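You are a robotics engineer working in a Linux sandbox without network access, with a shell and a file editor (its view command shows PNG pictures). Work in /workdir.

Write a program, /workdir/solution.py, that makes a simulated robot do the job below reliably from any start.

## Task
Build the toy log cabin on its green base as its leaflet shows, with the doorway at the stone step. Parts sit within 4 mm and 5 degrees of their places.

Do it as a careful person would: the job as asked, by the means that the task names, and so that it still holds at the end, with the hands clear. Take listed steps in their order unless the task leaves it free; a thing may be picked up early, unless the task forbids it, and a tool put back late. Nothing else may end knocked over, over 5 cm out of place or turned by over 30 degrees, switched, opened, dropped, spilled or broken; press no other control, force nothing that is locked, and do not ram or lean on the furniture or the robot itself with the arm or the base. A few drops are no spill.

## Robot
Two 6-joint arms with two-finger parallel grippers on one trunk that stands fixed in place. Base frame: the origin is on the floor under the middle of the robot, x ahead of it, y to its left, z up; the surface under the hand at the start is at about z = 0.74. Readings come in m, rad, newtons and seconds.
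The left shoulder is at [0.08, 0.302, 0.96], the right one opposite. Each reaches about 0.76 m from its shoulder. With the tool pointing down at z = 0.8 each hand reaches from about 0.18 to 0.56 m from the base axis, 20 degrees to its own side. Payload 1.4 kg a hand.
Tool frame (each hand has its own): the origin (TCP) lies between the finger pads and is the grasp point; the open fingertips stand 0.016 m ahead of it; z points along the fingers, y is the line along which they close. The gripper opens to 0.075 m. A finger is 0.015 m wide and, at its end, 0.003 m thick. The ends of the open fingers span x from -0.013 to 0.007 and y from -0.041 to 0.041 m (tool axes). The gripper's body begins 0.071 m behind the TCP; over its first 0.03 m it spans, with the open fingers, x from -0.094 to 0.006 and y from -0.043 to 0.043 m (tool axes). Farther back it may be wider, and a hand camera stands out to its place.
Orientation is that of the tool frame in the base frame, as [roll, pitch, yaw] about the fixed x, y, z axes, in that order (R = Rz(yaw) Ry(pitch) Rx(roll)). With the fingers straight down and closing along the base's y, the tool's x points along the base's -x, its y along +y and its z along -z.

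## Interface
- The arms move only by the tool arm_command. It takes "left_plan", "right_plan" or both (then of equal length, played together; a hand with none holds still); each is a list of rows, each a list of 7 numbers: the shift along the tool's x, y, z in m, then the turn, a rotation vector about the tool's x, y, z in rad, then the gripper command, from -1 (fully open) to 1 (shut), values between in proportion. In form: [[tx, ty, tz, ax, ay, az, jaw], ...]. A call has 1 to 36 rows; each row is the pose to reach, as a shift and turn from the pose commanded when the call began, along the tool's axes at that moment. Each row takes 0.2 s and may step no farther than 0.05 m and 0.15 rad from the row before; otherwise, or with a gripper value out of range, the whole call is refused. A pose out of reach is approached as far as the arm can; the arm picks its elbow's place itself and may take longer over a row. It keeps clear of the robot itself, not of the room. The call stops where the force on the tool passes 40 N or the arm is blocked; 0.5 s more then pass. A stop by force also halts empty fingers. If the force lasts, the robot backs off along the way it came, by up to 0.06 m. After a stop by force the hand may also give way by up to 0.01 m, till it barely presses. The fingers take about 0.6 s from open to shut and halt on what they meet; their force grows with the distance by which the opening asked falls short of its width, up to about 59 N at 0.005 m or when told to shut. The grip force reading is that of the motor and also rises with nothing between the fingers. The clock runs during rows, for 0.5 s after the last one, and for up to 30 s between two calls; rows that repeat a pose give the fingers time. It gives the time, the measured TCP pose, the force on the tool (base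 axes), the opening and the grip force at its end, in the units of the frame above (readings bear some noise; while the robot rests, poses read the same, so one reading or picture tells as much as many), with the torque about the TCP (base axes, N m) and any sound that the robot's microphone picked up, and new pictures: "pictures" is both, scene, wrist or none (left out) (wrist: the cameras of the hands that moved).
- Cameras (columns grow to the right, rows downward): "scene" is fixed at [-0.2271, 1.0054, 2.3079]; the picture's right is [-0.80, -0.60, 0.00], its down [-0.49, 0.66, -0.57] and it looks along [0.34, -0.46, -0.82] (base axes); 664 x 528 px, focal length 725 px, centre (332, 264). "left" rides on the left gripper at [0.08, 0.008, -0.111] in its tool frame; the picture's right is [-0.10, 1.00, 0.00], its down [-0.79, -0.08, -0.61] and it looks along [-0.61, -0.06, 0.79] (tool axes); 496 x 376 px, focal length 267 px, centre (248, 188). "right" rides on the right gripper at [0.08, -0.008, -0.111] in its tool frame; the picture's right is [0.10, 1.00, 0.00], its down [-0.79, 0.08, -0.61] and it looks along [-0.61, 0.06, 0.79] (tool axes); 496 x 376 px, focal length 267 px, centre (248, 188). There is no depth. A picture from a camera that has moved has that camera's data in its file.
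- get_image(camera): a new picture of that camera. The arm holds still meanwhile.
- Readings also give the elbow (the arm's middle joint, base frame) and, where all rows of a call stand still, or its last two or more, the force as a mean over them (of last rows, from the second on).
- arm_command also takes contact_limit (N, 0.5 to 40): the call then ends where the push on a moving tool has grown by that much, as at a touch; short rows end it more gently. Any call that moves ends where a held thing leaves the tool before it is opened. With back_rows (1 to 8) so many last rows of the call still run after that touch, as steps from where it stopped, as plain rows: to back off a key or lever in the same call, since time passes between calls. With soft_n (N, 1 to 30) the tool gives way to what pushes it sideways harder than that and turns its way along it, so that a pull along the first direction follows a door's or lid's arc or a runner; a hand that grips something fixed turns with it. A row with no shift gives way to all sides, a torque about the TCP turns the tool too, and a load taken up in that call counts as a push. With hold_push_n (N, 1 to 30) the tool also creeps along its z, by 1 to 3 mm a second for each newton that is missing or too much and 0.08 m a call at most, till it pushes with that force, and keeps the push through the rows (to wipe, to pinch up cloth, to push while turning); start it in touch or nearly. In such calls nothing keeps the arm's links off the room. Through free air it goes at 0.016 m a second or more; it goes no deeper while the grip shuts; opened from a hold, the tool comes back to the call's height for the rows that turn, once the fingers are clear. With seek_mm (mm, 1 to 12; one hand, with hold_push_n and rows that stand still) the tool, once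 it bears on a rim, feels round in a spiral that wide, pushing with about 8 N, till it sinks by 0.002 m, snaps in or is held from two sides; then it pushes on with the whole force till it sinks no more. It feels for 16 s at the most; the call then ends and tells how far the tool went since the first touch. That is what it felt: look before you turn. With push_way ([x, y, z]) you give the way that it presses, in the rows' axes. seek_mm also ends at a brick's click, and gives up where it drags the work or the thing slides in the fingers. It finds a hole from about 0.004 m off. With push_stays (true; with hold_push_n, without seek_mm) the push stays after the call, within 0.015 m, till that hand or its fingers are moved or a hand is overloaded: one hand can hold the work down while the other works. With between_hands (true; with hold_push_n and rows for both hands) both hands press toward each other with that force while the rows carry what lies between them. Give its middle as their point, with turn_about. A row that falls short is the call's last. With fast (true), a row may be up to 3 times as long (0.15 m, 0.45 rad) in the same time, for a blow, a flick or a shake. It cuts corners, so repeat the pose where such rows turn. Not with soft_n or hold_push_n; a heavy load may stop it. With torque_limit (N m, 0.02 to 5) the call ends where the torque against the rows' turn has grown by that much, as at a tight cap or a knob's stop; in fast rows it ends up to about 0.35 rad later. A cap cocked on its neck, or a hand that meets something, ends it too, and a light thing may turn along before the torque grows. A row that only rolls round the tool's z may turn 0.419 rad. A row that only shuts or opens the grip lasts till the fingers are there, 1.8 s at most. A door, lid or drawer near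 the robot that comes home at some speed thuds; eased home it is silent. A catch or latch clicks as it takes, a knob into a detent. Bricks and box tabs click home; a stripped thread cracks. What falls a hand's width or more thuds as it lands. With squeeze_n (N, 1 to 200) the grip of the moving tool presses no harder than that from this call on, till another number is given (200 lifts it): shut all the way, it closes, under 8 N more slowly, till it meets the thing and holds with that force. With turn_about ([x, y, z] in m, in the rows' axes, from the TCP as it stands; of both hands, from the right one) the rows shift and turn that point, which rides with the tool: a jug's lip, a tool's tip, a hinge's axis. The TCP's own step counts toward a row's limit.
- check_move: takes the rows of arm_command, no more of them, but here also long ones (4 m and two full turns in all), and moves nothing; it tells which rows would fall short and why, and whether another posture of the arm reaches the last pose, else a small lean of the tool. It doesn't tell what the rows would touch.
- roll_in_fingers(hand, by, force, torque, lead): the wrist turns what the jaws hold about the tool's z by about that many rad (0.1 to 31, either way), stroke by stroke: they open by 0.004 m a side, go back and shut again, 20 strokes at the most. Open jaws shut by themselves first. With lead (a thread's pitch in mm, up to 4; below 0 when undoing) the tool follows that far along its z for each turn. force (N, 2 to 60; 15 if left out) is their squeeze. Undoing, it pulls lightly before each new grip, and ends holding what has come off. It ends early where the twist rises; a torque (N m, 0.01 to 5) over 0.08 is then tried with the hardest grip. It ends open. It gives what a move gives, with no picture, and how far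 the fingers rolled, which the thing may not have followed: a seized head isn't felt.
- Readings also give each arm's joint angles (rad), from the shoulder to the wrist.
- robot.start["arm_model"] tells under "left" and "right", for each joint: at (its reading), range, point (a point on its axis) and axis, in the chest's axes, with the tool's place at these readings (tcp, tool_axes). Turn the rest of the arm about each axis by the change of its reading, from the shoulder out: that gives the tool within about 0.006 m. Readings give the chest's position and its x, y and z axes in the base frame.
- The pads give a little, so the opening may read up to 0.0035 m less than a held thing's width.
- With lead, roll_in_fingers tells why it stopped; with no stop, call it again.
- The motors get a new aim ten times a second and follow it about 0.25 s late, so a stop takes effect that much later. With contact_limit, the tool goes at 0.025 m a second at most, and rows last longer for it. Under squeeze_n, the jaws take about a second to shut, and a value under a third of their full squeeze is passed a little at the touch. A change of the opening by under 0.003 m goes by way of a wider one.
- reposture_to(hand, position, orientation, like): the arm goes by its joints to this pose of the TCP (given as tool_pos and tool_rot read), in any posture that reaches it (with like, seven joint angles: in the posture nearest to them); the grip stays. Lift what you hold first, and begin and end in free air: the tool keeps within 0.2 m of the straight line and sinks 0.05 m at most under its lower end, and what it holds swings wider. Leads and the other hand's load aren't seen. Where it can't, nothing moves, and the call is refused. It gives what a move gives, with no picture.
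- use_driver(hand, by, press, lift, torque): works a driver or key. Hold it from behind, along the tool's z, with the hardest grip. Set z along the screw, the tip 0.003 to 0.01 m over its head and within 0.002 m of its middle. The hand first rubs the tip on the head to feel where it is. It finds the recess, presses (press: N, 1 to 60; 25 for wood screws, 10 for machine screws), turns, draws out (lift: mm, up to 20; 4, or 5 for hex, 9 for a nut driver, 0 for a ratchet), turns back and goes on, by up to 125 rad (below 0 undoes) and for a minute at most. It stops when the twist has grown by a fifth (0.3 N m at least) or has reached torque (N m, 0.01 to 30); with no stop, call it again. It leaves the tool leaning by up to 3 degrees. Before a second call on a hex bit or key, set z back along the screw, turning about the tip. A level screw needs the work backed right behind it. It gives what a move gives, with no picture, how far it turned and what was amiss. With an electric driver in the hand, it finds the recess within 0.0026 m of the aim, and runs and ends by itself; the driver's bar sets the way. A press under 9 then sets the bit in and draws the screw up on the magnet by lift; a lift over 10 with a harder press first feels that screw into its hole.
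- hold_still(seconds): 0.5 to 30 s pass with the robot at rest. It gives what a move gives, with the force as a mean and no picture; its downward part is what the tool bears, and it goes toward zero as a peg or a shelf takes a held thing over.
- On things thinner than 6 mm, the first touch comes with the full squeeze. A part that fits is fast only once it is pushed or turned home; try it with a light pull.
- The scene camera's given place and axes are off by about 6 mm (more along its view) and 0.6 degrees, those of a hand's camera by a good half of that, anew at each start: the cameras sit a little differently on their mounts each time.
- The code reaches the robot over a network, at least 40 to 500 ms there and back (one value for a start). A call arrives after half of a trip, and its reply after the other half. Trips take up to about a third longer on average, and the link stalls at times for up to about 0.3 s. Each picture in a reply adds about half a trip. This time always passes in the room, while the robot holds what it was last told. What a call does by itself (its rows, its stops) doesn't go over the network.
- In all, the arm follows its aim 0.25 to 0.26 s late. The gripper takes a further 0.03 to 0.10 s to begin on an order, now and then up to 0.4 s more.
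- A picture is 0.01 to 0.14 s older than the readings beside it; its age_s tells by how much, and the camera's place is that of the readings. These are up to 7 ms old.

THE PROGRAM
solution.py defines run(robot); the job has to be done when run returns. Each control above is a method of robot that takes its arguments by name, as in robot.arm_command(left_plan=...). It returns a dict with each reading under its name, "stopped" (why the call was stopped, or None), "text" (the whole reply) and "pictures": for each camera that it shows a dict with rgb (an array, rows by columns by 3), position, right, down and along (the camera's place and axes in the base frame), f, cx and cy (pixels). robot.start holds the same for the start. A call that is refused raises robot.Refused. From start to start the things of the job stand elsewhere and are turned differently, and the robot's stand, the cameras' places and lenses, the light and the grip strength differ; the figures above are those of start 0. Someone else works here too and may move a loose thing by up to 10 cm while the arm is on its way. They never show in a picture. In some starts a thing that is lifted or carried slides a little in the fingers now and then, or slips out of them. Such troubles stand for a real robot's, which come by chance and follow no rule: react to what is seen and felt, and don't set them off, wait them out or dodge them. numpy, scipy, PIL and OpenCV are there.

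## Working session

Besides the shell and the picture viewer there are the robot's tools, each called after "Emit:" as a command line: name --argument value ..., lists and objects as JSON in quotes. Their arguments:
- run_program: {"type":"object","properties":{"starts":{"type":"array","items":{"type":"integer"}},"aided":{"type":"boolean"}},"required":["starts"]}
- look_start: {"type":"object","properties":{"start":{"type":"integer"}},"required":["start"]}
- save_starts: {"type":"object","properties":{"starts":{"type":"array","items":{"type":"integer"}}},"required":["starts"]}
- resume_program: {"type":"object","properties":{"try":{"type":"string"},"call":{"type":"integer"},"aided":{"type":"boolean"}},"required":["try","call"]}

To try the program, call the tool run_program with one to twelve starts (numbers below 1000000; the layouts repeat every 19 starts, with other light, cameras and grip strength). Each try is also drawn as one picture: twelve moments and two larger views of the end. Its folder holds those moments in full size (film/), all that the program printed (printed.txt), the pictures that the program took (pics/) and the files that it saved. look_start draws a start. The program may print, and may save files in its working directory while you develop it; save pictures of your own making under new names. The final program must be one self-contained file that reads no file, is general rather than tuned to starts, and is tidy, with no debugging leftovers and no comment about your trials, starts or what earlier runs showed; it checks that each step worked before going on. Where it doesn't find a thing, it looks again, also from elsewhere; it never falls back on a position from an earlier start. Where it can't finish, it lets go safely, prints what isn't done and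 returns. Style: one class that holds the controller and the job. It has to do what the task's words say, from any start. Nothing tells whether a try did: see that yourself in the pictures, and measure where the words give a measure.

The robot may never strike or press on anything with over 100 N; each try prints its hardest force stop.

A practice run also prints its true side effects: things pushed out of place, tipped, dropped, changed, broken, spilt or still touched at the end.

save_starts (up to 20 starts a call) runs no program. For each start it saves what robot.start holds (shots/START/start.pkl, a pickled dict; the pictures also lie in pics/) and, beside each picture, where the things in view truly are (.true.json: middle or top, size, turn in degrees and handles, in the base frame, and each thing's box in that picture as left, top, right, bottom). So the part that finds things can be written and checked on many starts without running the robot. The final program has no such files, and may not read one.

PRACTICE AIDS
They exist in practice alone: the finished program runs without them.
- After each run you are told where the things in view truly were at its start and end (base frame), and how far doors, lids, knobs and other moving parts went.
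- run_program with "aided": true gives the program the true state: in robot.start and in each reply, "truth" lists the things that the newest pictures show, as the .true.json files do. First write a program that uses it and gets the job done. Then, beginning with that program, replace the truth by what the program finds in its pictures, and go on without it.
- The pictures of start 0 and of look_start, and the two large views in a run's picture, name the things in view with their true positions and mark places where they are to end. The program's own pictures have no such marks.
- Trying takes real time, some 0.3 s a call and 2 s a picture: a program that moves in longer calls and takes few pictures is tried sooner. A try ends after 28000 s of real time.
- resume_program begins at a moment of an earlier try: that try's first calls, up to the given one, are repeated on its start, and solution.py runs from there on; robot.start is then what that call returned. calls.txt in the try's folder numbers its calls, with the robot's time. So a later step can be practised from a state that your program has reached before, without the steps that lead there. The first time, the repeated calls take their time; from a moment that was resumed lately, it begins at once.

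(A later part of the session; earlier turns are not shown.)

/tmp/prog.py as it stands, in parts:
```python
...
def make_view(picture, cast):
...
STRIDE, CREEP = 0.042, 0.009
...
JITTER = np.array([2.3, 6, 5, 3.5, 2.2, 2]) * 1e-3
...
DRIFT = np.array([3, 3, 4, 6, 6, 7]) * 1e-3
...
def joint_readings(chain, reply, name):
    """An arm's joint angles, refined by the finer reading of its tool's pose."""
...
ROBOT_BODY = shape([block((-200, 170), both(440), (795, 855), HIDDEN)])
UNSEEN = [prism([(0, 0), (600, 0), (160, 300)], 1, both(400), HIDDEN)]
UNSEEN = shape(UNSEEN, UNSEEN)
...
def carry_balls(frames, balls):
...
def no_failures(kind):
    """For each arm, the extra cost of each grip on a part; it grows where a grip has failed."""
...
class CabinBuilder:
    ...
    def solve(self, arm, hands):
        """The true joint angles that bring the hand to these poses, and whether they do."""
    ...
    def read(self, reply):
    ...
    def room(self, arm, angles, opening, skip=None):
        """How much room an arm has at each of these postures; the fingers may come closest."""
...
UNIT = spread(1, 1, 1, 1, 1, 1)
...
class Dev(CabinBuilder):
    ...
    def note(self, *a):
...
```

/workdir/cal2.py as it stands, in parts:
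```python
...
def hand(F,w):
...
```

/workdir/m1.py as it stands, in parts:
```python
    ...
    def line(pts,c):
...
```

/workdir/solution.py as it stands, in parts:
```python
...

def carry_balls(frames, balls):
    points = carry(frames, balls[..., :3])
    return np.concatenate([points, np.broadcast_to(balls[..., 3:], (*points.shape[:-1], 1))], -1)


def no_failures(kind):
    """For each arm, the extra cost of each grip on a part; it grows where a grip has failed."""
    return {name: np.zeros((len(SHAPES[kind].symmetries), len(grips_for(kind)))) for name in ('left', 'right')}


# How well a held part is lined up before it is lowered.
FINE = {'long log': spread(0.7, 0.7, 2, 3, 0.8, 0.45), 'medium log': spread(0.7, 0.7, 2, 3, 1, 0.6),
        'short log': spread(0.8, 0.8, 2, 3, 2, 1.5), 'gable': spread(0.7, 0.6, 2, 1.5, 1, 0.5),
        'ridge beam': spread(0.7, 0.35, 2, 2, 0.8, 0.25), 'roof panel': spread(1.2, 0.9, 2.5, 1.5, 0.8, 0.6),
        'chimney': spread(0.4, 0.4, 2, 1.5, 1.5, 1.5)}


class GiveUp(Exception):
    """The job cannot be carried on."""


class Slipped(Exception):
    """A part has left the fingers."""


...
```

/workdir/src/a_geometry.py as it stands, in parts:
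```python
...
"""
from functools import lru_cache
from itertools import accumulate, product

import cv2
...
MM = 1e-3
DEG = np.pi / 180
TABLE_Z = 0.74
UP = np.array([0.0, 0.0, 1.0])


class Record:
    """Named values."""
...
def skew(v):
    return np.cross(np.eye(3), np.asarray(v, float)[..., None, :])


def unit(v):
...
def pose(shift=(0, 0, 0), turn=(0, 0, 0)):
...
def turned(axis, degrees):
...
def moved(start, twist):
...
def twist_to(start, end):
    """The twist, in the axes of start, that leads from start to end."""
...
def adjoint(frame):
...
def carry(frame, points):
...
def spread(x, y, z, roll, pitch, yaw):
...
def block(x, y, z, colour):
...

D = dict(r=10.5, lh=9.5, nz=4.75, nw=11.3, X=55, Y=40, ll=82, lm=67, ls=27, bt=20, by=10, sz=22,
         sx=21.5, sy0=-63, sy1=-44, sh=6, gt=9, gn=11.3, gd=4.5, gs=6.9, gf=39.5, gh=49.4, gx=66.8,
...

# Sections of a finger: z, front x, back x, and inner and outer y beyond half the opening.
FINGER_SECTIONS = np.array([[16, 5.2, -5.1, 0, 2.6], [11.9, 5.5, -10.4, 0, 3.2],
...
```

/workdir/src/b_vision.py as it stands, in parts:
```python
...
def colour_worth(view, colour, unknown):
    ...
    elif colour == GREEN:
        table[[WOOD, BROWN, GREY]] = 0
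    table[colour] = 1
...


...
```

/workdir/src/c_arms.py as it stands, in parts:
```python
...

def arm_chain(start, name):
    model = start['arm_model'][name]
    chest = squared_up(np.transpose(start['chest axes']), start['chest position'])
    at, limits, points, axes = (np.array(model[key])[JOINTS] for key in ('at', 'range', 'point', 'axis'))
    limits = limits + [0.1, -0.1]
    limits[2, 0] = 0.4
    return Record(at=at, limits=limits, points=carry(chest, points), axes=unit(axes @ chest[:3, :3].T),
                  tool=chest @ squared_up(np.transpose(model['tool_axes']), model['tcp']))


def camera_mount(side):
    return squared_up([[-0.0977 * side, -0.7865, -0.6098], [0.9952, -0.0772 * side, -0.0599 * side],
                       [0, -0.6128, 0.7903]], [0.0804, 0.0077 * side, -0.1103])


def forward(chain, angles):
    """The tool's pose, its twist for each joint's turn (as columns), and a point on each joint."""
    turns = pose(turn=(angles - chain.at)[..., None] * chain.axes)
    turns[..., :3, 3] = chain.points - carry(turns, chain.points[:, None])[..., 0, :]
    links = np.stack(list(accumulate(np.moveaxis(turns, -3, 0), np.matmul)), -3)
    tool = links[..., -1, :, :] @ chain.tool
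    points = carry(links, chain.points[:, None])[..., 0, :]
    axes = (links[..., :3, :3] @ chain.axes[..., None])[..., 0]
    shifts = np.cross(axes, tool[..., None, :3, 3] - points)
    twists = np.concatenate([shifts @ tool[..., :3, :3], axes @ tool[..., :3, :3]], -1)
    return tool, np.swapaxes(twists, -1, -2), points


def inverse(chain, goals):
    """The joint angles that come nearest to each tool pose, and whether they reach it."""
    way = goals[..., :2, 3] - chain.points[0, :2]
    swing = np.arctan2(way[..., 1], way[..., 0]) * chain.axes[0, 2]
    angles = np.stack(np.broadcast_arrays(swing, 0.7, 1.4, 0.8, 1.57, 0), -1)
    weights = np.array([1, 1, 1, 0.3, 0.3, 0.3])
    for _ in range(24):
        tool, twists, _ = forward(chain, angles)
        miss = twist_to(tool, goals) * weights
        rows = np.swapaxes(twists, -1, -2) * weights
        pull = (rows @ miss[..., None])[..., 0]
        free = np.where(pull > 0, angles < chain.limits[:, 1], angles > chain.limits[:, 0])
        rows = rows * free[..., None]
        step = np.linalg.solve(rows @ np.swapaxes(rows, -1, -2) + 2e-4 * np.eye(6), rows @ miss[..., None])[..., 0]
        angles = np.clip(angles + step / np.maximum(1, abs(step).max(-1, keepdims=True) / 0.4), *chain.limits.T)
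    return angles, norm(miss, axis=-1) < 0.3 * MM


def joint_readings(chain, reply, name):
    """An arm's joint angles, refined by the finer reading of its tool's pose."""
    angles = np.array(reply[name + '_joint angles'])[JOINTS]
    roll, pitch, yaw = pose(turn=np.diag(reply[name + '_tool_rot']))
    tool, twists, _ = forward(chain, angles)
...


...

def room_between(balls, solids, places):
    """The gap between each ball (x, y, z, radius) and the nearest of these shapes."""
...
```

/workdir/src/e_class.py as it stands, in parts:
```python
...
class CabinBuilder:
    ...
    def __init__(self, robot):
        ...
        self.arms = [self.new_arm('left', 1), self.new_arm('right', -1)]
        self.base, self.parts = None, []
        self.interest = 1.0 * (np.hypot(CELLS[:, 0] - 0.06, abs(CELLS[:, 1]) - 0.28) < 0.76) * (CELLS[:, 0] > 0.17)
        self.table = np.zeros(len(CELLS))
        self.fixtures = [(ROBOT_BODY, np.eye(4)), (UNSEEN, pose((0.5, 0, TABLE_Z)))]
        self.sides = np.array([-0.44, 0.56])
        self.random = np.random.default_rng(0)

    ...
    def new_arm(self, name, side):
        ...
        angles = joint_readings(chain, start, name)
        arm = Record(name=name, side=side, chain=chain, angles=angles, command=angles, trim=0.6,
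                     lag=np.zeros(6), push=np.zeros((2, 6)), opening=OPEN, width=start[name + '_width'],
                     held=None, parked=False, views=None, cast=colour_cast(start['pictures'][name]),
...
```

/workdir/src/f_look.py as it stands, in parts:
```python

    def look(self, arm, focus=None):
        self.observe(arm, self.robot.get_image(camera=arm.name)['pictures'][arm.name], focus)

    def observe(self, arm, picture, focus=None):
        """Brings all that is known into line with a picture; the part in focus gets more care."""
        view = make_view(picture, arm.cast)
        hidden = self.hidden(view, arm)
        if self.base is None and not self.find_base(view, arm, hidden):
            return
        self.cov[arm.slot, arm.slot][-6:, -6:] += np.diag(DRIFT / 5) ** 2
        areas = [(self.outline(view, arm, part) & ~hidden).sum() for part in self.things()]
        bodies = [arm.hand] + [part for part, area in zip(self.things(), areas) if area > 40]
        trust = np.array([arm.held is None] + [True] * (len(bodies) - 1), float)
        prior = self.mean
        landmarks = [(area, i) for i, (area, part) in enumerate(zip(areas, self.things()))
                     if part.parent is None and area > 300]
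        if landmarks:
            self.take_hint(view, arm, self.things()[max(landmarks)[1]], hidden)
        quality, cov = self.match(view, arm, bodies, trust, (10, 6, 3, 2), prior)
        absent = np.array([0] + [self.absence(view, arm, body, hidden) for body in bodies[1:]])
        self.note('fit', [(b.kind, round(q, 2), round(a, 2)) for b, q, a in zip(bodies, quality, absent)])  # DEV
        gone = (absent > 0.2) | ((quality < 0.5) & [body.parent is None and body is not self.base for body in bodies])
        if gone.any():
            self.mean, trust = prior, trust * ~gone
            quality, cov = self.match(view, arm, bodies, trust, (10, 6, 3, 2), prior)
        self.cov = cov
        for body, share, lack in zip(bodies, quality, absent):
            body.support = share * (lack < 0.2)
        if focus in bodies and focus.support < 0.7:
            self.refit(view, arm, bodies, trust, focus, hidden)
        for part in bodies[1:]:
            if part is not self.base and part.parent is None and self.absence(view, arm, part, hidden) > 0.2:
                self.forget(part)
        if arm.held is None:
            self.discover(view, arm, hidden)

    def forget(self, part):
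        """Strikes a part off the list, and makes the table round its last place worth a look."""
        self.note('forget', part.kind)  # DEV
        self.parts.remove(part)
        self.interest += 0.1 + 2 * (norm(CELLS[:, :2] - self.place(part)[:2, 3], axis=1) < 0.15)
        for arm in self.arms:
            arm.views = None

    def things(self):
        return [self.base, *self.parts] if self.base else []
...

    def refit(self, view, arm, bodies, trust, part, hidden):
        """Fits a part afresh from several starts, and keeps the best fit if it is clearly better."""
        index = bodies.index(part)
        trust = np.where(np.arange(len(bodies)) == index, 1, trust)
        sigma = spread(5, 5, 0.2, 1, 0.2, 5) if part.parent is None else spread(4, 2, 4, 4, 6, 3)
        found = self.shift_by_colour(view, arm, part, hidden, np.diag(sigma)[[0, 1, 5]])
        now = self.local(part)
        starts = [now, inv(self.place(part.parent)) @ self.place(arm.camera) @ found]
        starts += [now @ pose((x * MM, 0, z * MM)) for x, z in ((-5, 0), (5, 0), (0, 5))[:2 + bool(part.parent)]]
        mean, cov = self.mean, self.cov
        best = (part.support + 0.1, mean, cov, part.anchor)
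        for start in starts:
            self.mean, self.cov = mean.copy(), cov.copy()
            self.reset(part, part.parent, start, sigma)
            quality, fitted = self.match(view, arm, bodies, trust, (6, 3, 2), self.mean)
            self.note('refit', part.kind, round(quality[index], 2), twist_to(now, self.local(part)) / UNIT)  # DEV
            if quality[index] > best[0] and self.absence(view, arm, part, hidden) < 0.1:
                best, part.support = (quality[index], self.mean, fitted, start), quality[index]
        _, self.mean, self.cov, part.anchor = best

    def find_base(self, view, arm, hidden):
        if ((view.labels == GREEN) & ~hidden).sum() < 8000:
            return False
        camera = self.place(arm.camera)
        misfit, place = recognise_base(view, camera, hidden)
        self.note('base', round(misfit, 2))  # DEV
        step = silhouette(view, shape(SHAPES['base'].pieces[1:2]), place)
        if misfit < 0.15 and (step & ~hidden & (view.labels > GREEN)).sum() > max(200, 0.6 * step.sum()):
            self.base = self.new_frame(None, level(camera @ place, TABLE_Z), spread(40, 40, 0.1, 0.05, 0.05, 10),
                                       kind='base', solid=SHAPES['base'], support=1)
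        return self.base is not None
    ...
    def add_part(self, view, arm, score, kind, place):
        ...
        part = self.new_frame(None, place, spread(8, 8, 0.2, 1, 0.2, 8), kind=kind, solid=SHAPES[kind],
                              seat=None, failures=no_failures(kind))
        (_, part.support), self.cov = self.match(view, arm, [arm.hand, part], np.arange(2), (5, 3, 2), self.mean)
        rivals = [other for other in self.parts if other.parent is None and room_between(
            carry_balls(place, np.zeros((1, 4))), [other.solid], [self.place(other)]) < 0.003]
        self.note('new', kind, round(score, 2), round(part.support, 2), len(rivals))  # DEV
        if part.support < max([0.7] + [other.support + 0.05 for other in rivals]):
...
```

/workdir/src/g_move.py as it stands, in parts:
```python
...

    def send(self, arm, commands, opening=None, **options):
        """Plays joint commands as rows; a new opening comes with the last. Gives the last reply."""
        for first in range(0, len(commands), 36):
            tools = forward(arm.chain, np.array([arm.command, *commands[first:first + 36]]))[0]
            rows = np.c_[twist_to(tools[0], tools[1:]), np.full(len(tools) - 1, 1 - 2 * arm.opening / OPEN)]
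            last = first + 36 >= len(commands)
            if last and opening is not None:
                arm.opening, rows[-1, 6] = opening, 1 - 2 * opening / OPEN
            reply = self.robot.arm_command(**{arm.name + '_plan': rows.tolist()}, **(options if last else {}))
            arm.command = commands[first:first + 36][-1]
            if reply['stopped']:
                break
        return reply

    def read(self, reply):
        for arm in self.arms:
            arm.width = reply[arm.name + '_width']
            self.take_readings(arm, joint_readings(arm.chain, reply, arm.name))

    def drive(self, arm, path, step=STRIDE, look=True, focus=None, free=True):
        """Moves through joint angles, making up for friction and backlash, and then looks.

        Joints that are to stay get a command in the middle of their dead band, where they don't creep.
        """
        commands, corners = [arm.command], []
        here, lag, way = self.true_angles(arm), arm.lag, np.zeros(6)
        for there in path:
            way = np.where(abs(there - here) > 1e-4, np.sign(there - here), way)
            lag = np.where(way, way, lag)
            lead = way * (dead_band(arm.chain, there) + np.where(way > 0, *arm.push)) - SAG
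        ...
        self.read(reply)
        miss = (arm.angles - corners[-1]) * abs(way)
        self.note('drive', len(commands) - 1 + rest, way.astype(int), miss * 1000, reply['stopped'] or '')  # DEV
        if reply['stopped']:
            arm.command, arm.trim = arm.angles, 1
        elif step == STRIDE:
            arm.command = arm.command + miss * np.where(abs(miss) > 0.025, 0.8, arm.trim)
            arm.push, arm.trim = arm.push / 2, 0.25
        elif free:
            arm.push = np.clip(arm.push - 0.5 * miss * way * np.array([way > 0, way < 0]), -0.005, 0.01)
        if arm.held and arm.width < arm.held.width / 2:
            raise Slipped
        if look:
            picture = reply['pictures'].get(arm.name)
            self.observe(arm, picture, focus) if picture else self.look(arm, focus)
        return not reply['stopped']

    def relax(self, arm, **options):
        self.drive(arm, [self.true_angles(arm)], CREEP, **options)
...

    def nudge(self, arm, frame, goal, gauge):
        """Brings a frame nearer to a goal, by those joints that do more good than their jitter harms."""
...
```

```bash
cd /workdir; cp -r src src_012
python3 - <<'E'
import re
s=open('src/a_geometry.py').read()
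s=s.replace('''from functools import lru_cache
from itertools import accumulate, product
''','''from collections import Counter, defaultdict
from functools import lru_cache
from itertools import accumulate, product
''')
s=s.replace('''UP = np.array([0.0, 0.0, 1.0])
''','''UP = np.array([0.0, 0.0, 1.0])
CROSS = np.cross(np.eye(3), np.eye(3)[:, None]).reshape(3, 9)
''')
s=s.replace('''    return np.cross(np.eye(3), np.asarray(v, float)[..., None, :])
''','''    return (v @ CROSS).reshape(*v.shape, 3)
''')
a=s.index("D = dict("); b=s.index("# Sections of a finger")
s=s[:a]+'''def log_pieces(half, notches, axis=0, at=(0, 0, 0), bottom=-99):
    """A round log with flats, and with notches from above and below."""
    cuts = [-half, *[notch + side for notch in notches for side in both(11.25)], half]
    pieces = []
    for i, span in enumerate(zip(cuts, cuts[1:])):
        top, corners = (4.75, 5) if i % 2 else (9.5, 9)
        angles = np.linspace(*np.arcsin(np.array([max(-top, bottom), top]) / 10.45), corners)
        side = 10.45 * np.c_[np.cos(angles), np.sin(angles)]
        pieces.append(prism(np.vstack([side, side[::-1] * [-1, 1]]), axis, span, WOOD, at))
    return pieces


def base_shape():
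    plate = block(both(110), (-105, 85), (0, 20), GREEN)
    step = block(both(21.5), (-73.6, -54.4), (20, 26), STONE)
    path = block(both(12), (-104, -73.6), (20, 21), HIDDEN)
    sills = [log_pieces(67, both(40), 1, (x, 0, 22.2), -2.2) for x in both(55)]
    return shape([plate, step, path, *sills[0], *sills[1]], [plate, step, *map(box_round, sills)])


def gable_shape():
    slope = [(6.8, 4), (66.2, 4), (66.2, 15), (6.8, 49.4)]
    lip = [(66.2, 4), (76, 4), (76, 18.5), (70, 21.7), (66.2, 15)]
    foot = [(51.3, 0), (76, 0), (76, 4), (51.3, 4)]
    pieces = [block(both(6.8), both(8.9), (4, 39.1), BROWN), block(both(28.7), both(8.9), (0, 4), BROWN)]
    pieces += [prism(np.array(outline) * [side, 1], 1, both(8.9), BROWN)
               for side in both(1) for outline in (slope, lip, foot)]
    half = np.array([(76, 0), (76, 19), (70, 22), (7, 50)])
    return shape(pieces, [prism(np.vstack([half, half[::-1] * [-1, 1]]), 1, both(8.9), HIDDEN)])


def ridge_shape():
    beam = [block(both(82), both(6), (3.8, 21.4), BROWN)]
    beam += [block(x, both(6), (0, 3.8), BROWN) for x in ((-82, -65.5), both(44.5), (65.5, 82))]
    peg = block(both(3.25), both(3.25), (21.4, 33.1), BROWN)
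    return shape([*beam, peg], [box_round(beam), peg])


def roof_shape():
    ribs = [block((x - 2.7, x + 2.7), both(33.25), (4.8, 12.1), RED) for x in range(-76, 77, 38)]
    cleats = [block((x - 3.5, x + 3.5), both(27.6), (-6.4, 0), RED) for x in both(39.7)]
    return shape([block(both(82), both(33.25), (0, 4.8), RED), *ribs, *cleats])


def chimney_shape():
    pieces, cap = [block(both(10.9), both(10.9), (0, 25.7), GREY)], (25.7, 30.1)
    for rim in ((4.15, 13), (-13, -4.15)):
        pieces += [block(rim, both(13), cap, GREY), block(both(4.15), rim, cap, GREY)]
    return shape(pieces, turns=4)


def stand_shape(outline, half):
    solid = [prism(outline, 1, both(half), HIDDEN)]
    return shape(solid, solid)


SHAPES = {'long log': shape(log_pieces(82, both(55))), 'medium log': shape(log_pieces(67, both(40))),
          'short log': shape(log_pieces(27, [0])), 'gable': gable_shape(), 'ridge beam': ridge_shape(),
          'roof panel': roof_shape(), 'chimney': chimney_shape(), 'base': base_shape(),
          'leaflet': stand_shape([(0, 0), (300, 0), (150, 285)], 215),
          'unseen': stand_shape([(0, 0), (600, 0), (160, 300)], 400),
          'robot': shape([block((-200, 170), both(440), (795, 855), HIDDEN)])}

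'''+s[b:]
open('src/a_geometry.py','w').write(s)

s=open('src/b_vision.py').read()
s=s.replace("table[[WOOD, BROWN, GREY]] = 0","table[[WOOD, BROWN, RED, GREY]] = 0")
open('src/b_vision.py','w').write(s)

s=open('src/c_arms.py').read()
a=s.index("def arm_chain"); b=s.index("def camera_mount")
s=s[:a]+'''def arm_chain(start, name):
    model = start['arm_model'][name]
    chest = squared_up(np.transpose(start['chest axes']), start['chest position'])
    at, limits, points, axes = (np.array(model[key])[JOINTS] for key in ('at', 'range', 'point', 'axis'))
    points, axes = carry(chest, points), unit(axes @ chest[:3, :3].T)
    limits = limits + [0.1, -0.1]
    limits[2, 0] = 0.4
    screws = np.zeros((6, 4, 4))
    screws[:, :3, :3], screws[:, :3, 3] = skew(axes), np.cross(points, axes)
    return Record(at=at, limits=limits, points=points, axes=axes, screws=screws,
                  tool=chest @ squared_up(np.transpose(model['tool_axes']), model['tcp']))


'''+s[b:]
a=s.index("def forward"); b=s.index("def joint_readings")
s=s[:a]+'''def forward(chain, angles):
    """The tool's pose, its twist for each joint's turn (as columns), and a point on each joint."""
    turn = (angles - chain.at)[..., None, None]
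    turns = np.eye(4) + np.sin(turn) * chain.screws + (1 - np.cos(turn)) * (chain.screws @ chain.screws)
    links = np.stack(list(accumulate(np.moveaxis(turns, -3, 0), np.matmul)), -3)
    tool = links[..., -1, :, :] @ chain.tool
    points = carry(links, chain.points[:, None])[..., 0, :]
    axes = (links[..., :3, :3] @ chain.axes[..., None])[..., 0]
    shifts = np.cross(axes, tool[..., None, :3, 3] - points)
    twists = np.concatenate([shifts @ tool[..., :3, :3], axes @ tool[..., :3, :3]], -1)
    return tool, np.swapaxes(twists, -1, -2), points


def inverse(chain, goals):
    """The joint angles that come nearest to each tool pose, and whether they reach it."""
    layout, goals = goals.shape[:-2], goals.reshape(-1, 4, 4)
    way = goals[:, :2, 3] - chain.points[0, :2]
    angles = np.tile([0, 0.7, 1.4, 0.8, 1.57, 0], (len(goals), 1))
    angles[:, 0] = np.arctan2(way[:, 1], way[:, 0]) * chain.axes[0, 2]
    weights = np.array([1, 1, 1, 0.3, 0.3, 0.3])
    busy, misses = np.arange(len(goals)), np.zeros((len(goals), 6))
    for _ in range(24):
        tool, twists, _ = forward(chain, angles[busy])
        misses[busy] = twist_to(tool, goals[busy]) * weights
        rows, miss = np.swapaxes(twists, 1, 2) * weights, misses[busy, :, None]
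        rows *= np.where((rows @ miss)[..., 0] > 0, angles[busy] < chain.limits[:, 1],
                         angles[busy] > chain.limits[:, 0])[..., None]
        step = np.linalg.solve(rows @ np.swapaxes(rows, 1, 2) + 2e-4 * np.eye(6), rows @ miss)[..., 0]
        size = abs(step).max(1)
        angles[busy] = np.clip(angles[busy] + step / np.maximum(1, size[:, None] / 0.4), *chain.limits.T)
        busy = busy[size > 1e-4]
    return angles.reshape(*layout, 6), norm(misses, axis=1).reshape(layout) < 0.3 * MM


'''+s[b:]
a=s.index("def room_between")
s=s[:a]+'''def carry_balls(frames, balls):
    """Like carry, for balls (x, y, z, radius)."""
    points = carry(frames, balls[..., :3])
    return np.concatenate([points, np.broadcast_to(balls[..., 3:], (*points.shape[:-1], 1))], -1)


def part_balls(solid):
    """Points spread over the box round a part, as balls of no size."""
    x, y, z = zip(solid.low, solid.high)
    return np.array([(*point, 0) for point in product(np.linspace(*x, 9), np.linspace(*y, 3), z)])


def room_between(clouds, obstacles):
    """For several clouds of balls, the gap between each ball and the nearest (shape, pose)."""
    gaps = np.full(clouds.shape[:2], 0.05)
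    low, high = (clouds[..., :3] - clouds[..., 3:]).min(1), (clouds[..., :3] + clouds[..., 3:]).max(1)
    for solid, place in obstacles:
        corners = carry(place, solid.corners)
        near = ((corners.max(0) + 0.03 > low) & (corners.min(0) - 0.03 < high)).all(1)
        local = carry(inv(place), clouds[near, :, :3])
        for hull in solid.hulls:
            gaps[near] = np.minimum(gaps[near], -depth_in(hull, local) - clouds[near, :, 3])
    return gaps
'''
open('src/c_arms.py','w').write(s)
E
cat > src/d_job.py <<'E'


# The room. The table is mapped in small square cells.

CELL = 0.005
CELL_X, CELL_Y = np.arange(0.13, 0.9, CELL), np.arange(-0.66, 0.66, CELL)
CELLS = np.array([(x, y, TABLE_Z) for x in CELL_X for y in CELL_Y])
IN_REACH = (np.hypot(CELLS[:, 0] - 0.06, abs(CELLS[:, 1]) - 0.28) < 0.76) & (CELLS[:, 0] > 0.17)


def level(place, height):
    """The upright pose at this height that is nearest to a given one."""
    return pose((*place[:2, 3], height), (0, 0, np.arctan2(place[1, 0], place[0, 0])))


def leaflet_place(table):
    """Finds the leaflet's front edge in a map that is above zero where the table shows."""
    table = np.sign(table).reshape(len(CELL_X), -1).astype(np.float32)
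    offsets = np.stack(np.mgrid[-56:57, -56:57, :1], -1)[:, :, 0] * CELL
    guesses = []
    for yaw in range(-30, 31, 2):
        x, y, _ = np.moveaxis(offsets @ turned('z', yaw)[:3, :3], -1, 0)
        pattern = np.where((x > 0) & (abs(y) < 0.21), -1, 1) * (abs(x) < 0.03) * (abs(y) < 0.25)
        scores = cv2.filter2D(table, -1, pattern.astype(np.float32), borderType=cv2.BORDER_CONSTANT).ravel()
        scores *= (CELLS[:, 0] > 0.45) & (abs(CELLS[:, 1]) < 0.3)
        guesses.append((scores.max() / abs(pattern).sum(), pose(CELLS[scores.argmax()]) @ turned('z', yaw)))
    return max(guesses, key=lambda guess: guess[0])


# The cabin, in the steps of its leaflet. Its frame is that of the base, with the stone step at -y.

KINDS = ['long log', 'medium log', 'short log', 'gable', 'ridge beam', 'roof panel', 'chimney']


def new_seat(step, kind, position, yaw=0, slope=0):
    """A place in the cabin. A part bears on others at its bearings, with some slack.

    It comes down in stages, each with three heights over the seat: where it is lined up,
    where it has to pass a rim, and how far down it then has to get.
    """
    notch = [(8.5, 4.5, 1.2)]
    bearings, stages, slack = {
        'long log': ([(-55, 0, -4.75), (55, 0, -4.75)], notch, 0.4),
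        'medium log': ([(-40, 0, -4.75), (40, 0, -4.75)], notch, 0.4),
        'short log': ([(0, 0, -4.75)], notch, 0.4),
        'gable': ([(-40, 0, 4), (40, 0, 4)], notch, 0.8),
        'ridge beam': ([(-55, 0, 3.8), (55, 0, 3.8)], [(17.5, 10.3, 8.2), (6.5, 3.8, 1.2)], 0),
        'roof panel': ([(-55, 0, 0), (55, 0, 0)], [(14, 7, 1.5)], 0),
        'chimney': ([(0, 0, 0)], [(15.5, 11.7, 9.2), (4, 2, 1.5)], 0)}[kind]
    return Record(step=step, kind=kind, bearings=np.array(bearings) * MM, stages=np.array(stages) * MM,
                  slack=slack * MM, place=pose(np.array(position) * MM) @ turned('z', yaw) @ turned('x', slope))


def cabin_seats():
    seats = []
    for step, z in ((2, 32.1), (4, 51.9)):
        seats += [new_seat(step, 'long log', (0, 40, z))]
        seats += [new_seat(step, 'short log', (x, -40, z)) for x in both(55)]
        seats += [new_seat(step + 1, 'medium log', (x, 0, z + 9.9), 90) for x in both(55)]
    seats += [new_seat(6, 'long log', (0, y, 71.7)) for y in both(40)]
    seats += [new_seat(7, 'gable', (x, 0, 72.3), 90) for x in both(55)]
    seats += [new_seat(8, 'ridge beam', (0, 0, 107.5))]
    seats += [new_seat(9, 'roof panel', (0, side * 37.1, 104.5), 0, -side * 30) for side in both(1)]
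    return seats + [new_seat(10, 'chimney', (0, 0, 128.9))]


SEATS = cabin_seats()

# How well a held part is lined up before it is lowered, and how far a knock may shift a seated one.
FINE = {'long log': spread(0.7, 0.7, 2, 3, 0.8, 0.45), 'medium log': spread(0.7, 0.7, 2, 3, 1, 0.6),
        'short log': spread(0.8, 0.8, 2, 3, 2, 1.5), 'gable': spread(0.7, 0.6, 2, 1.5, 1, 0.5),
        'ridge beam': spread(0.7, 0.35, 2, 2, 0.8, 0.25), 'roof panel': spread(0.7, 0.9, 2.5, 1.5, 0.8, 0.6),
        'chimney': spread(0.4, 0.4, 2, 2, 2, 2)}
KNOCK = spread(1.2, 1.2, 2, 2, 1.5, 1.5)

# Grips. For each hold: its middle (x, y), the height of the fingertips, the hand's yaw in the
# part's frame, the width between the pads, and how much less good it is than the best.

OPEN = 0.075
SQUEEZE = 30
LEANS = (-30, -20, -10, 0, 10, 20, 30, 40, 45, 50, 55)
HOLDS = {
    'long log': [(x, 0, -7.3, 0, 21, cost) for x, cost in ((-12, 0), (-30, 0.5), (15, 1.5), (-70, 4), (70, 5))],
    'medium log': [(x, 0, -7.3, 0, 21, cost) for x, cost in ((-3, 0), (-18, 0.3), (15, 1), (-57, 4), (57, 5))],
    'short log': [(0, 0, -7.3, 90, 54, 0), (-20, 0, -7.3, 0, 21, 1), (0, 0, -7.3, 0, 21, 1),
                  (20, 0, -7.3, 0, 21, 1.5)],
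    'gable': [(-14, 0, 18, 0, 17.8, 0), (-32, 0, 12, 0, 17.8, 0.5), (15, 0, 18, 0, 17.8, 1.5),
              (-10, 0, 34, 0, 17.8, 2), (-65, 0, 5, 0, 17.8, 4), (60, 0, 5, 0, 17.8, 5)],
    'ridge beam': [(-14, 0, 5, 0, 12, 0), (-30, 0, 5, 0, 12, 0.5), (15, 0, 5, 0, 12, 1.5),
                   (0, 0, 22.5, 90, 6.5, 2), (-72, 0, 4, 0, 12, 4), (-74, 0, 12, 0, 12, 5)],
    'roof panel': [(0, 0, 5, 90, 5.4, 0), (0, -15, 5, 90, 5.4, 0.7), (0, -26, 5, 90, 5.4, 3),
                   *[(x, y, 5, 90, 5.4, (abs(x) - y) / 20) for x in (-76, -38, 38, 76) for y in (0, -26)],
                   (-20, 0, -3.5, 0, 66.5, 2), (-55, 0, -3.5, 0, 66.5, 3)],
    'chimney': [(0, 0, 17, 0, 26, 0), (-7, 0, 21, 0, 26, 4)]}


@lru_cache
def grips_for(kind):
    """All ways to hold a part, as poses of the tool in the part's frame.

    The hand may lean, roll round a log, or enter askew, so that the closing fingers swing the
    part into line.
    """
    grips = []
    for x, y, tips, yaw, width, cost in HOLDS[kind]:
        middle, rise = np.array([x, y, 0]) * MM, SHAPES[kind].high[2] / MM - tips
        rounded = kind.endswith('log') and yaw == 0
        slants = [(0, 0)] + [(0, askew) for askew in (-30, -15, 15, 30)]
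        slants += [(roll, 0) for roll in (-24, -16, -8, 8, 16, 24) if rounded]
        for lean, (roll, askew) in product(LEANS, slants):
            span = width / np.cos(askew * DEG) + (2.6 * rise + 12) * np.tan(abs(askew) * DEG)
            if span > 68:
                continue
            opening = min(OPEN, round((span + 16 - abs(roll) * 0.35) / 2) * 2 * MM)
            tool, back = hand_pose((0, 0, 0), yaw, lean, roll), -hand_pose((0, 0, 0), yaw, 0, roll)[:3, 2]
            tool[:3, 3] = middle - carry(tool, np.array([[-1, 0, 10]]) * MM)[0]
            balls = hand_balls(opening)
            lowest = carry(tool, balls[balls[:, 3] == 0, :3])[:, 2].min()
            tool[:3, 3] += back * ((tips - abs(roll) / 20) * MM - lowest) / back[2]
            grips.append(Record(tool=tool, entry=pose(middle) @ turned('z', askew) @ pose(-middle) @ tool,
                                back=back, rise=rise * MM, width=width * MM, opening=opening,
                                rounded=rounded, askew=askew != 0,
                                label=(x, y, yaw, lean, roll, askew),  # DEV
                                cost=cost + ((lean - 5) / 28) ** 2 + (roll / 10) ** 2 + abs(askew) / 5))
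    return grips


def grip_values(kind, name):
    return np.array([getattr(grip, name) for grip in grips_for(kind)])
E
```

```text
(no output)
```

```bash
cd /workdir; python3 - <<'E'
s=open('src/e_class.py').read()
s=s.replace('''        self.base, self.parts = None, []
        self.interest = 1.0 * (np.hypot(CELLS[:, 0] - 0.06, abs(CELLS[:, 1]) - 0.28) < 0.76) * (CELLS[:, 0] > 0.17)
        self.table = np.zeros(len(CELLS))
        self.fixtures = [(ROBOT_BODY, np.eye(4)), (UNSEEN, pose((0.5, 0, TABLE_Z)))]
        self.sides = np.array([-0.44, 0.56])
''','''        self.base, self.parts, self.seats = None, [], SEATS
        self.interest, self.table = 1.0 * IN_REACH, np.zeros(len(CELLS))
        self.fixtures = [(SHAPES['robot'], np.eye(4)), (SHAPES['unseen'], pose((0.5, 0, TABLE_Z)))]
        self.sides = np.array([-0.44, 0.56])
        self.setbacks = Counter()
''')
s=s.replace("command=angles, trim=0.6,\n","command=angles,\n")
open('src/e_class.py','w').write(s)

s=open('src/f_look.py').read()
a=s.index("    def look(self"); b=s.index("    def things(self)")
s=s[:a]+'''    def observe(self, arm, picture, focus=None):
        """Brings all that is known into line with a picture; the part in focus gets more care."""
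        view = make_view(picture, arm.cast)
        hidden = self.hidden(view, arm)
        if self.base is None and not self.find_base(view, arm, hidden):
            return
        self.cov[arm.slot, arm.slot][-6:, -6:] += np.diag(DRIFT / 5) ** 2
        if arm.held:
            self.refresh(arm.held)
        areas = {part: (self.outline(view, arm, part) & ~hidden).sum() for part in self.things()}
        bodies = [arm.hand] + [part for part in areas if areas[part] > 40]
        trust = np.array([arm.held is None] + [True] * (len(bodies) - 1), float)
        prior = self.mean
        landmark = max((part for part in areas if part.parent is None), key=areas.get)
        if areas[landmark] > 300:
            self.take_hint(view, arm, landmark, hidden)
        quality, cov = self.match(view, arm, bodies, trust, (10, 6, 3, 2), prior)
        absent = np.array([0] + [self.absence(view, arm, body, hidden) for body in bodies[1:]])
        self.note('fit', [(b.kind, round(q, 2), round(a, 2)) for b, q, a in zip(bodies, quality, absent)])  # DEV
        loose = np.array([body in self.loose() for body in bodies])
        cabin = np.array([self.base in (body, body.parent) for body in bodies])
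        astray = areas[self.base] > 4000 and quality[cabin].max() < 0.4
        gone = ((absent > 0.2) & (quality < 0.7)) | (loose & (quality < 0.5)) | (cabin & astray)
        if gone.any():
            self.mean, trust = prior, trust * ~gone
            quality, cov = self.match(view, arm, bodies, trust, (10, 6, 3, 2), prior)
        self.cov = cov
        for body, share, lack in zip(bodies, quality, absent):
            body.support = share * (lack < 0.2 or share > 0.7)
        if astray:
            self.refit(view, arm, bodies, trust, self.base, hidden)
        self.base.lost = astray and self.base.support < 0.4
        if focus in bodies and focus.support < focus.expected:
            self.refit(view, arm, bodies, trust, focus, hidden)
            focus.expected = np.clip(focus.support - 0.1, 0.5, 0.7)
        for part in self.loose():
            if part in bodies and part.support < 0.7 and self.absence(view, arm, part, hidden) > 0.2:
                self.forget(part)
        if arm.held is None:
            self.discover(view, arm, hidden)

    def refresh(self, part):
        """Each picture shows a held part alike, so only a clear shift is kept from the last one."""
        shift = self.mean[part.slot]
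        self.reset(part, part.parent, moved(part.anchor, shift - np.clip(shift, -part.play, part.play)), part.play)

    def forget(self, part):
        """Strikes a part off the list, and makes the table round its last place worth a look."""
        self.note('forget', part.kind)  # DEV
        self.parts.remove(part)
        self.rouse(0.1 + 2 * (norm(CELLS[:, :2] - self.place(part)[:2, 3], axis=1) < 0.15))

    def rouse(self, interest):
        self.interest += interest * IN_REACH
        for arm in self.arms:
            arm.views = None

    def loose(self, kind=None):
        return [part for part in self.parts if part.parent is None and kind in (None, part.kind)]

'''+s[b:]
a=s.index("    def refit(self"); b=s.index("    def find_base(self")
s=s[:a]+'''    def refit(self, view, arm, bodies, trust, part, hidden):
        """Fits a part afresh from several starts, and keeps the best fit if it is clearly better."""
        index = bodies.index(part)
        trust = np.where(np.arange(len(bodies)) == index, 1, trust)
        ways = [0, 1, 5]
        if part is self.base:
            sigma = spread(16, 16, 0.1, 0.05, 0.05, 6)
        elif part is arm.held:
            sigma, ways = np.where(part.sliding, 4, 2) * part.play, np.flatnonzero(part.sliding)
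        else:
            sigma = spread(4, 2, 4, 4, 6, 3) if part.parent else spread(5, 5, 0.2, 1, 0.2, 5)
        found = self.shift_by_colour(view, arm, part, hidden, np.diag(sigma)[ways])
        now = self.local(part)
        starts = [inv(self.place(part.parent)) @ self.place(arm.camera) @ found, now]
        starts += [now @ pose((x * MM, 0, z * MM)) for x, z in ((-5, 0), (5, 0), (0, 5), (-14, 0), (14, 0))]
        mean, cov = self.mean, self.cov
        best = (max(part.support + 0.1, 0.45), mean, cov, part.anchor)
        for count, start in enumerate(starts[:7 if part.parent else 4]):
            if best[0] > 0.85 or (count > 2 and part.support > 0.6):
                break
            self.mean, self.cov = mean.copy(), cov.copy()
            self.reset(part, part.parent, start, sigma)
            quality, fitted = self.match(view, arm, bodies, trust, (6, 3, 2), self.mean)
            self.note('refit', part.kind, round(quality[index], 2), twist_to(now, self.local(part)) / UNIT)  # DEV
            if quality[index] > best[0] and self.absence(view, arm, part, hidden) < 0.25:
                best, part.support = (quality[index], self.mean, fitted, start), quality[index]
        _, self.mean, self.cov, part.anchor = best

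'''+s[b:]
s=s.replace("kind='base', solid=SHAPES['base'], support=1)","kind='base', solid=SHAPES['base'], support=1, lost=False)")
s=s.replace('''                              seat=None, failures=no_failures(kind))''','''                              seat=None, seated=False, handy=False, moves=0, failures=defaultdict(float))''')
s=s.replace('''        rivals = [other for other in self.parts if other.parent is None and room_between(
            carry_balls(place, np.zeros((1, 4))), [other.solid], [self.place(other)]) < 0.003]
''','''        middle = np.array([[(*place[:3, 3], 0)]])
        rivals = [other for other in self.loose() if room_between(middle, [(other.solid, self.place(other))]) < 0.003]
''')
open('src/f_look.py','w').write(s)

s=open('src/g_move.py').read()
a=s.index("    def send(self"); b=s.index("    def read(self")
s=s[:a]+'''    def send(self, arm, commands, opening=None, **options):
        """Plays joint commands as rows; a new opening comes with the last. Gives the last reply.

        Rows count from the pose last commanded. A call that is cut short leaves that pose unknown,
        so it is then set anew.
        """
        for first in range(0, len(commands), 36):
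            tools = forward(arm.chain, np.array([arm.command, *commands[first:first + 36]]))[0]
            rows = np.c_[twist_to(tools[0], tools[1:]), np.full(len(tools) - 1, 1 - 2 * arm.opening / OPEN)]
            last = first + 36 >= len(commands)
            if last and opening is not None:
                arm.opening, rows[-1, 6] = opening, 1 - 2 * opening / OPEN
            reply = self.robot.arm_command(**{arm.name + '_plan': rows.tolist()}, **(options if last else {}))
            arm.command = commands[first:first + 36][-1]
            if reply['stopped'] or 'out of reach' in reply['text']:
                self.note('STOP', reply['stopped'], [l for l in reply['text'].split('\\n') if 'reach' in l])  # DEV
                return self.reanchor(arm, reply) | {'stopped': True}
        return reply

    def reanchor(self, arm, reply):
        arm.command = joint_readings(arm.chain, reply, arm.name)
        with suppress(self.robot.Refused):
            reply = self.robot.reposture_to(hand=arm.name, position=reply[arm.name + '_tool_pos'],
                                            orientation=reply[arm.name + '_tool_rot'],
                                            like=reply[arm.name + '_joint angles'])
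        return reply

'''+s[b:]
a=s.index("        miss = (arm.angles - corners[-1])"); b=s.index("    def relax(self")
s=s[:a]+'''        miss = (arm.angles - corners[-1]) * abs(way)
        self.note('drive', len(commands) - 1 + rest, way.astype(int), miss * 1000, reply['stopped'] or '')  # DEV
        if step == STRIDE or reply['stopped']:
            arm.push = arm.push / 2
        elif free:
            arm.push = np.clip(arm.push - 0.5 * miss * way * np.array([way > 0, way < 0]), -0.005, 0.01)
        if arm.held and arm.width < arm.held.grip.width / 2:
            raise Slipped
        if look:
            pictures = reply.get('pictures') or self.robot.get_image(camera=arm.name)['pictures']
            self.observe(arm, pictures[arm.name], focus)
        return not reply['stopped']

'''+s[b:]
a=s.index("    def nudge(self")
s=s[:a]+'''    def nudge(self, arm, frame, goal, gauge, caution):
        """Brings a frame nearer to a goal, by those joints that do more good than their jitter harms."""
        in_tool = inv(self.place(arm)) @ self.place(frame)
        used = np.array(list(product((0, 1), repeat=6)))[:, None]
        there = np.tile(self.true_angles(arm), (len(used), 1))
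        for _ in range(2):
            tools, twists, _ = forward(arm.chain, there)
            miss = gauge @ twist_to(self.local(arm.parent) @ tools @ in_tool, goal)[..., None]
            effects = gauge @ adjoint(inv(in_tool)) @ twists * used
            rows = np.swapaxes(effects, 1, 2)
            turns = np.linalg.solve(rows @ effects + 100 * np.eye(6), rows @ miss)
            turns = np.clip(there + turns[..., 0], *(arm.chain.limits + [-0.03, 0.03]).T) - there
            there = there + turns
        left = miss - effects @ turns[..., None]
        best = ((left ** 2).sum((1, 2)) + caution * ((effects * JITTER) ** 2).sum((1, 2))).argmin()
        return best > 0 and self.drive(arm, [there[best]], CREEP, look=False)

    def misfit(self, frame, goal, gauge):
        """How far a frame is from a goal. A gauge turns a twist into shares of what is allowed."""
        self.note('miss', twist_to(self.place(frame), goal) / UNIT, (gauge @ twist_to(self.place(frame), goal)))  # DEV
        return abs(gauge @ twist_to(self.place(frame), goal)).max()

    def settle(self, arm, frame, goal, gauge, tries):
        """Nudges a frame to a goal by the arm's readings alone. Says whether the arm has moved."""
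        for done in range(tries):
            if self.misfit(frame, goal, gauge) < 1 + done / 15:
                return done > 0
            if not self.nudge(arm, frame, goal, gauge, 0.25 if done < tries - 2 else 1):
                return done > 0
        return True

    def steer(self, arm, frame, goal, gauge, focus):
        """Settles and looks till a frame is seen at its goal, which is asked for anew after each look.

        Gives the misfit that is left.
        """
        for done in range(3):
            if self.misfit(frame, goal(), gauge) < 1.2 + done / 8 or self.apart(frame, goal()):
                break
            if not self.settle(arm, frame, goal(), gauge, 7):
                break
            self.relax(arm, focus=focus)
        return self.misfit(frame, goal(), gauge)

    def apart(self, frame, goal):
        """Whether a frame is too far from a goal to be nudged there."""
        return (abs(twist_to(self.place(frame), goal)) > spread(40, 40, 40, 20, 20, 20)).any()

    def hand_cloud(self, arm, opening):
        """The balls that stand for a hand and what it holds."""
        held = [carry_balls(self.local(arm.held), part_balls(arm.held.solid))] if arm.held else []
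        return np.vstack([hand_balls(round(opening, 3)), *held])

    def obstacles(self, skip=None, seat=None):
        """What stands on the table now, or what will stand there when a seat's turn has come."""
        things = [part for part in self.things() if part is not skip and part.parent in (None, self.base)]
        built = []
        if seat:
            turn = self.seats.index(seat)
            wanted = [later.kind for later in self.seats[turn + 1:]] + ['base']
            things = [part for part in things if part.kind in wanted and part.parent is None]
            built = [(SHAPES[done.kind], self.place(self.base) @ done.place) for done in self.seats[:turn]]
        return [(part.solid, self.place(part)) for part in things] + built

    def room(self, arm, angles, opening, obstacles, loaded=True):
        """How much room an arm has at each of these postures; the fingers may come closest."""
        hands, wrist = self.hand_at(arm, angles), forward(arm.chain, angles)[2][..., 3:5, :]
        wrist = np.concatenate([carry(self.local(arm.parent), wrist), np.full((len(angles), 2, 1), 0.05)], -1)
        cloud = self.hand_cloud(arm, opening) if loaded else hand_balls(opening)
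        balls = np.concatenate([carry_balls(hands, cloud), wrist], 1)
        gaps = np.minimum(room_between(balls, obstacles), room_between(balls, self.fixtures) - 0.004)
        y, z, radius = np.moveaxis(balls[..., 1:], -1, 0)
        gaps = np.minimum(gaps, np.minimum(y - self.sides[0], self.sides[1] - y) - radius)
        gaps = np.minimum(gaps, np.minimum(y * arm.side + 0.27, z - TABLE_Z + 0.02 * (radius == 0)) - radius)
        return (gaps - 0.006 * (radius > 0)).min(1)

    def has_room(self, arm, hand, skip=None, least=0):
        angles, reached = self.solve(arm, hand[None])
        near = norm(twist_to(self.hand_at(arm, angles[0]), hand)[:3]) < 0.004
        return near and self.room(arm, angles, max(arm.opening, arm.width), self.obstacles(skip))[0] > least

    def travel(self, arm, hand, **options):
        """Takes the hand to a pose by the lowest path that keeps well over all that stands on the table."""
        for other in self.arms:
            if other is not arm and not other.parked:
                self.park(other)
        arm.parked = False
        opening, obstacles = max(arm.opening, arm.width), self.obstacles()
        goal = self.solve(arm, hand)[0]
        ends = self.hand_at(arm, np.array([self.true_angles(arm), goal]))
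        x, y, z, radius = np.moveaxis(carry_balls(ends, self.hand_cloud(arm, opening)), -1, 0)
        near = norm(ends[0, :2, 3] - ends[1, :2, 3]) < 0.03 and norm(twist_to(*ends)[3:]) < 0.3
        floor = ends[:, 2, 3].max() if near else TABLE_Z + 0.064 + (ends[:, 2, 3] - z.min(1)).max()
        _, side, top = SHAPES['robot'].high
        under = (z - radius < top) & (abs(y) - radius < side)
        ends[:, 0, 3] += np.maximum(0, (SHAPES['robot'].high[0] + 0.015 + radius - x) * under).max(1)
        routes = []
        for pull, height in product((0, 0.06, 0.14), floor + np.arange(0, 0.17, 0.02)):
            tops = ends.copy()
            tops[:, 2, 3] = np.maximum(ends[:, 2, 3], height)
            vias = self.hand_at(arm, np.linspace(*self.solve(arm, tops)[0], 4))
            vias[:, 2, 3] = np.linspace(*tops[:, 2, 3], 4)
            vias[:, 0, 3] -= np.clip(vias[:, 0, 3] - 0.42, 0, pull)
            path = self.solve(arm, np.concatenate([ends[:1], tops[:1], vias, tops[1:], ends[1:]]))[0]
            rooms = self.room(arm, np.linspace(path[1:-2], path[2:-1], 7).reshape(-1, 6), opening, obstacles)
            routes.append((np.maximum((0.008 if near else 0.016) - rooms, 0).sum(), path))
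            if routes[-1][0] == 0:
                break
        path = np.vstack([min(routes, key=lambda route: route[0])[1], goal])
        self.note('travel', len(routes), round(min(route[0] for route in routes) * 1000))  # DEV
        for i in reversed(range(len(path) - 1)):
            path[i] = np.where(abs(path[i] - path[i + 1]) < 0.01, path[i + 1], path[i])
        return self.drive(arm, path[abs(path - self.true_angles(arm)).max(1).cumsum() > 0.002], **options)

    def park(self, arm):
        arm.parked = True
        self.travel(arm, hand_pose((0.26, arm.side * 0.36, 0.96), 10 * arm.side), look=False)
        arm.parked = True
'''
open('src/g_move.py','w').write(s)
s=open('src/a_geometry.py').read()
s=s.replace("from functools import","from contextlib import suppress\nfrom functools import")
open('src/a_geometry.py','w').write(s)
E
```

```text
(no output)
```

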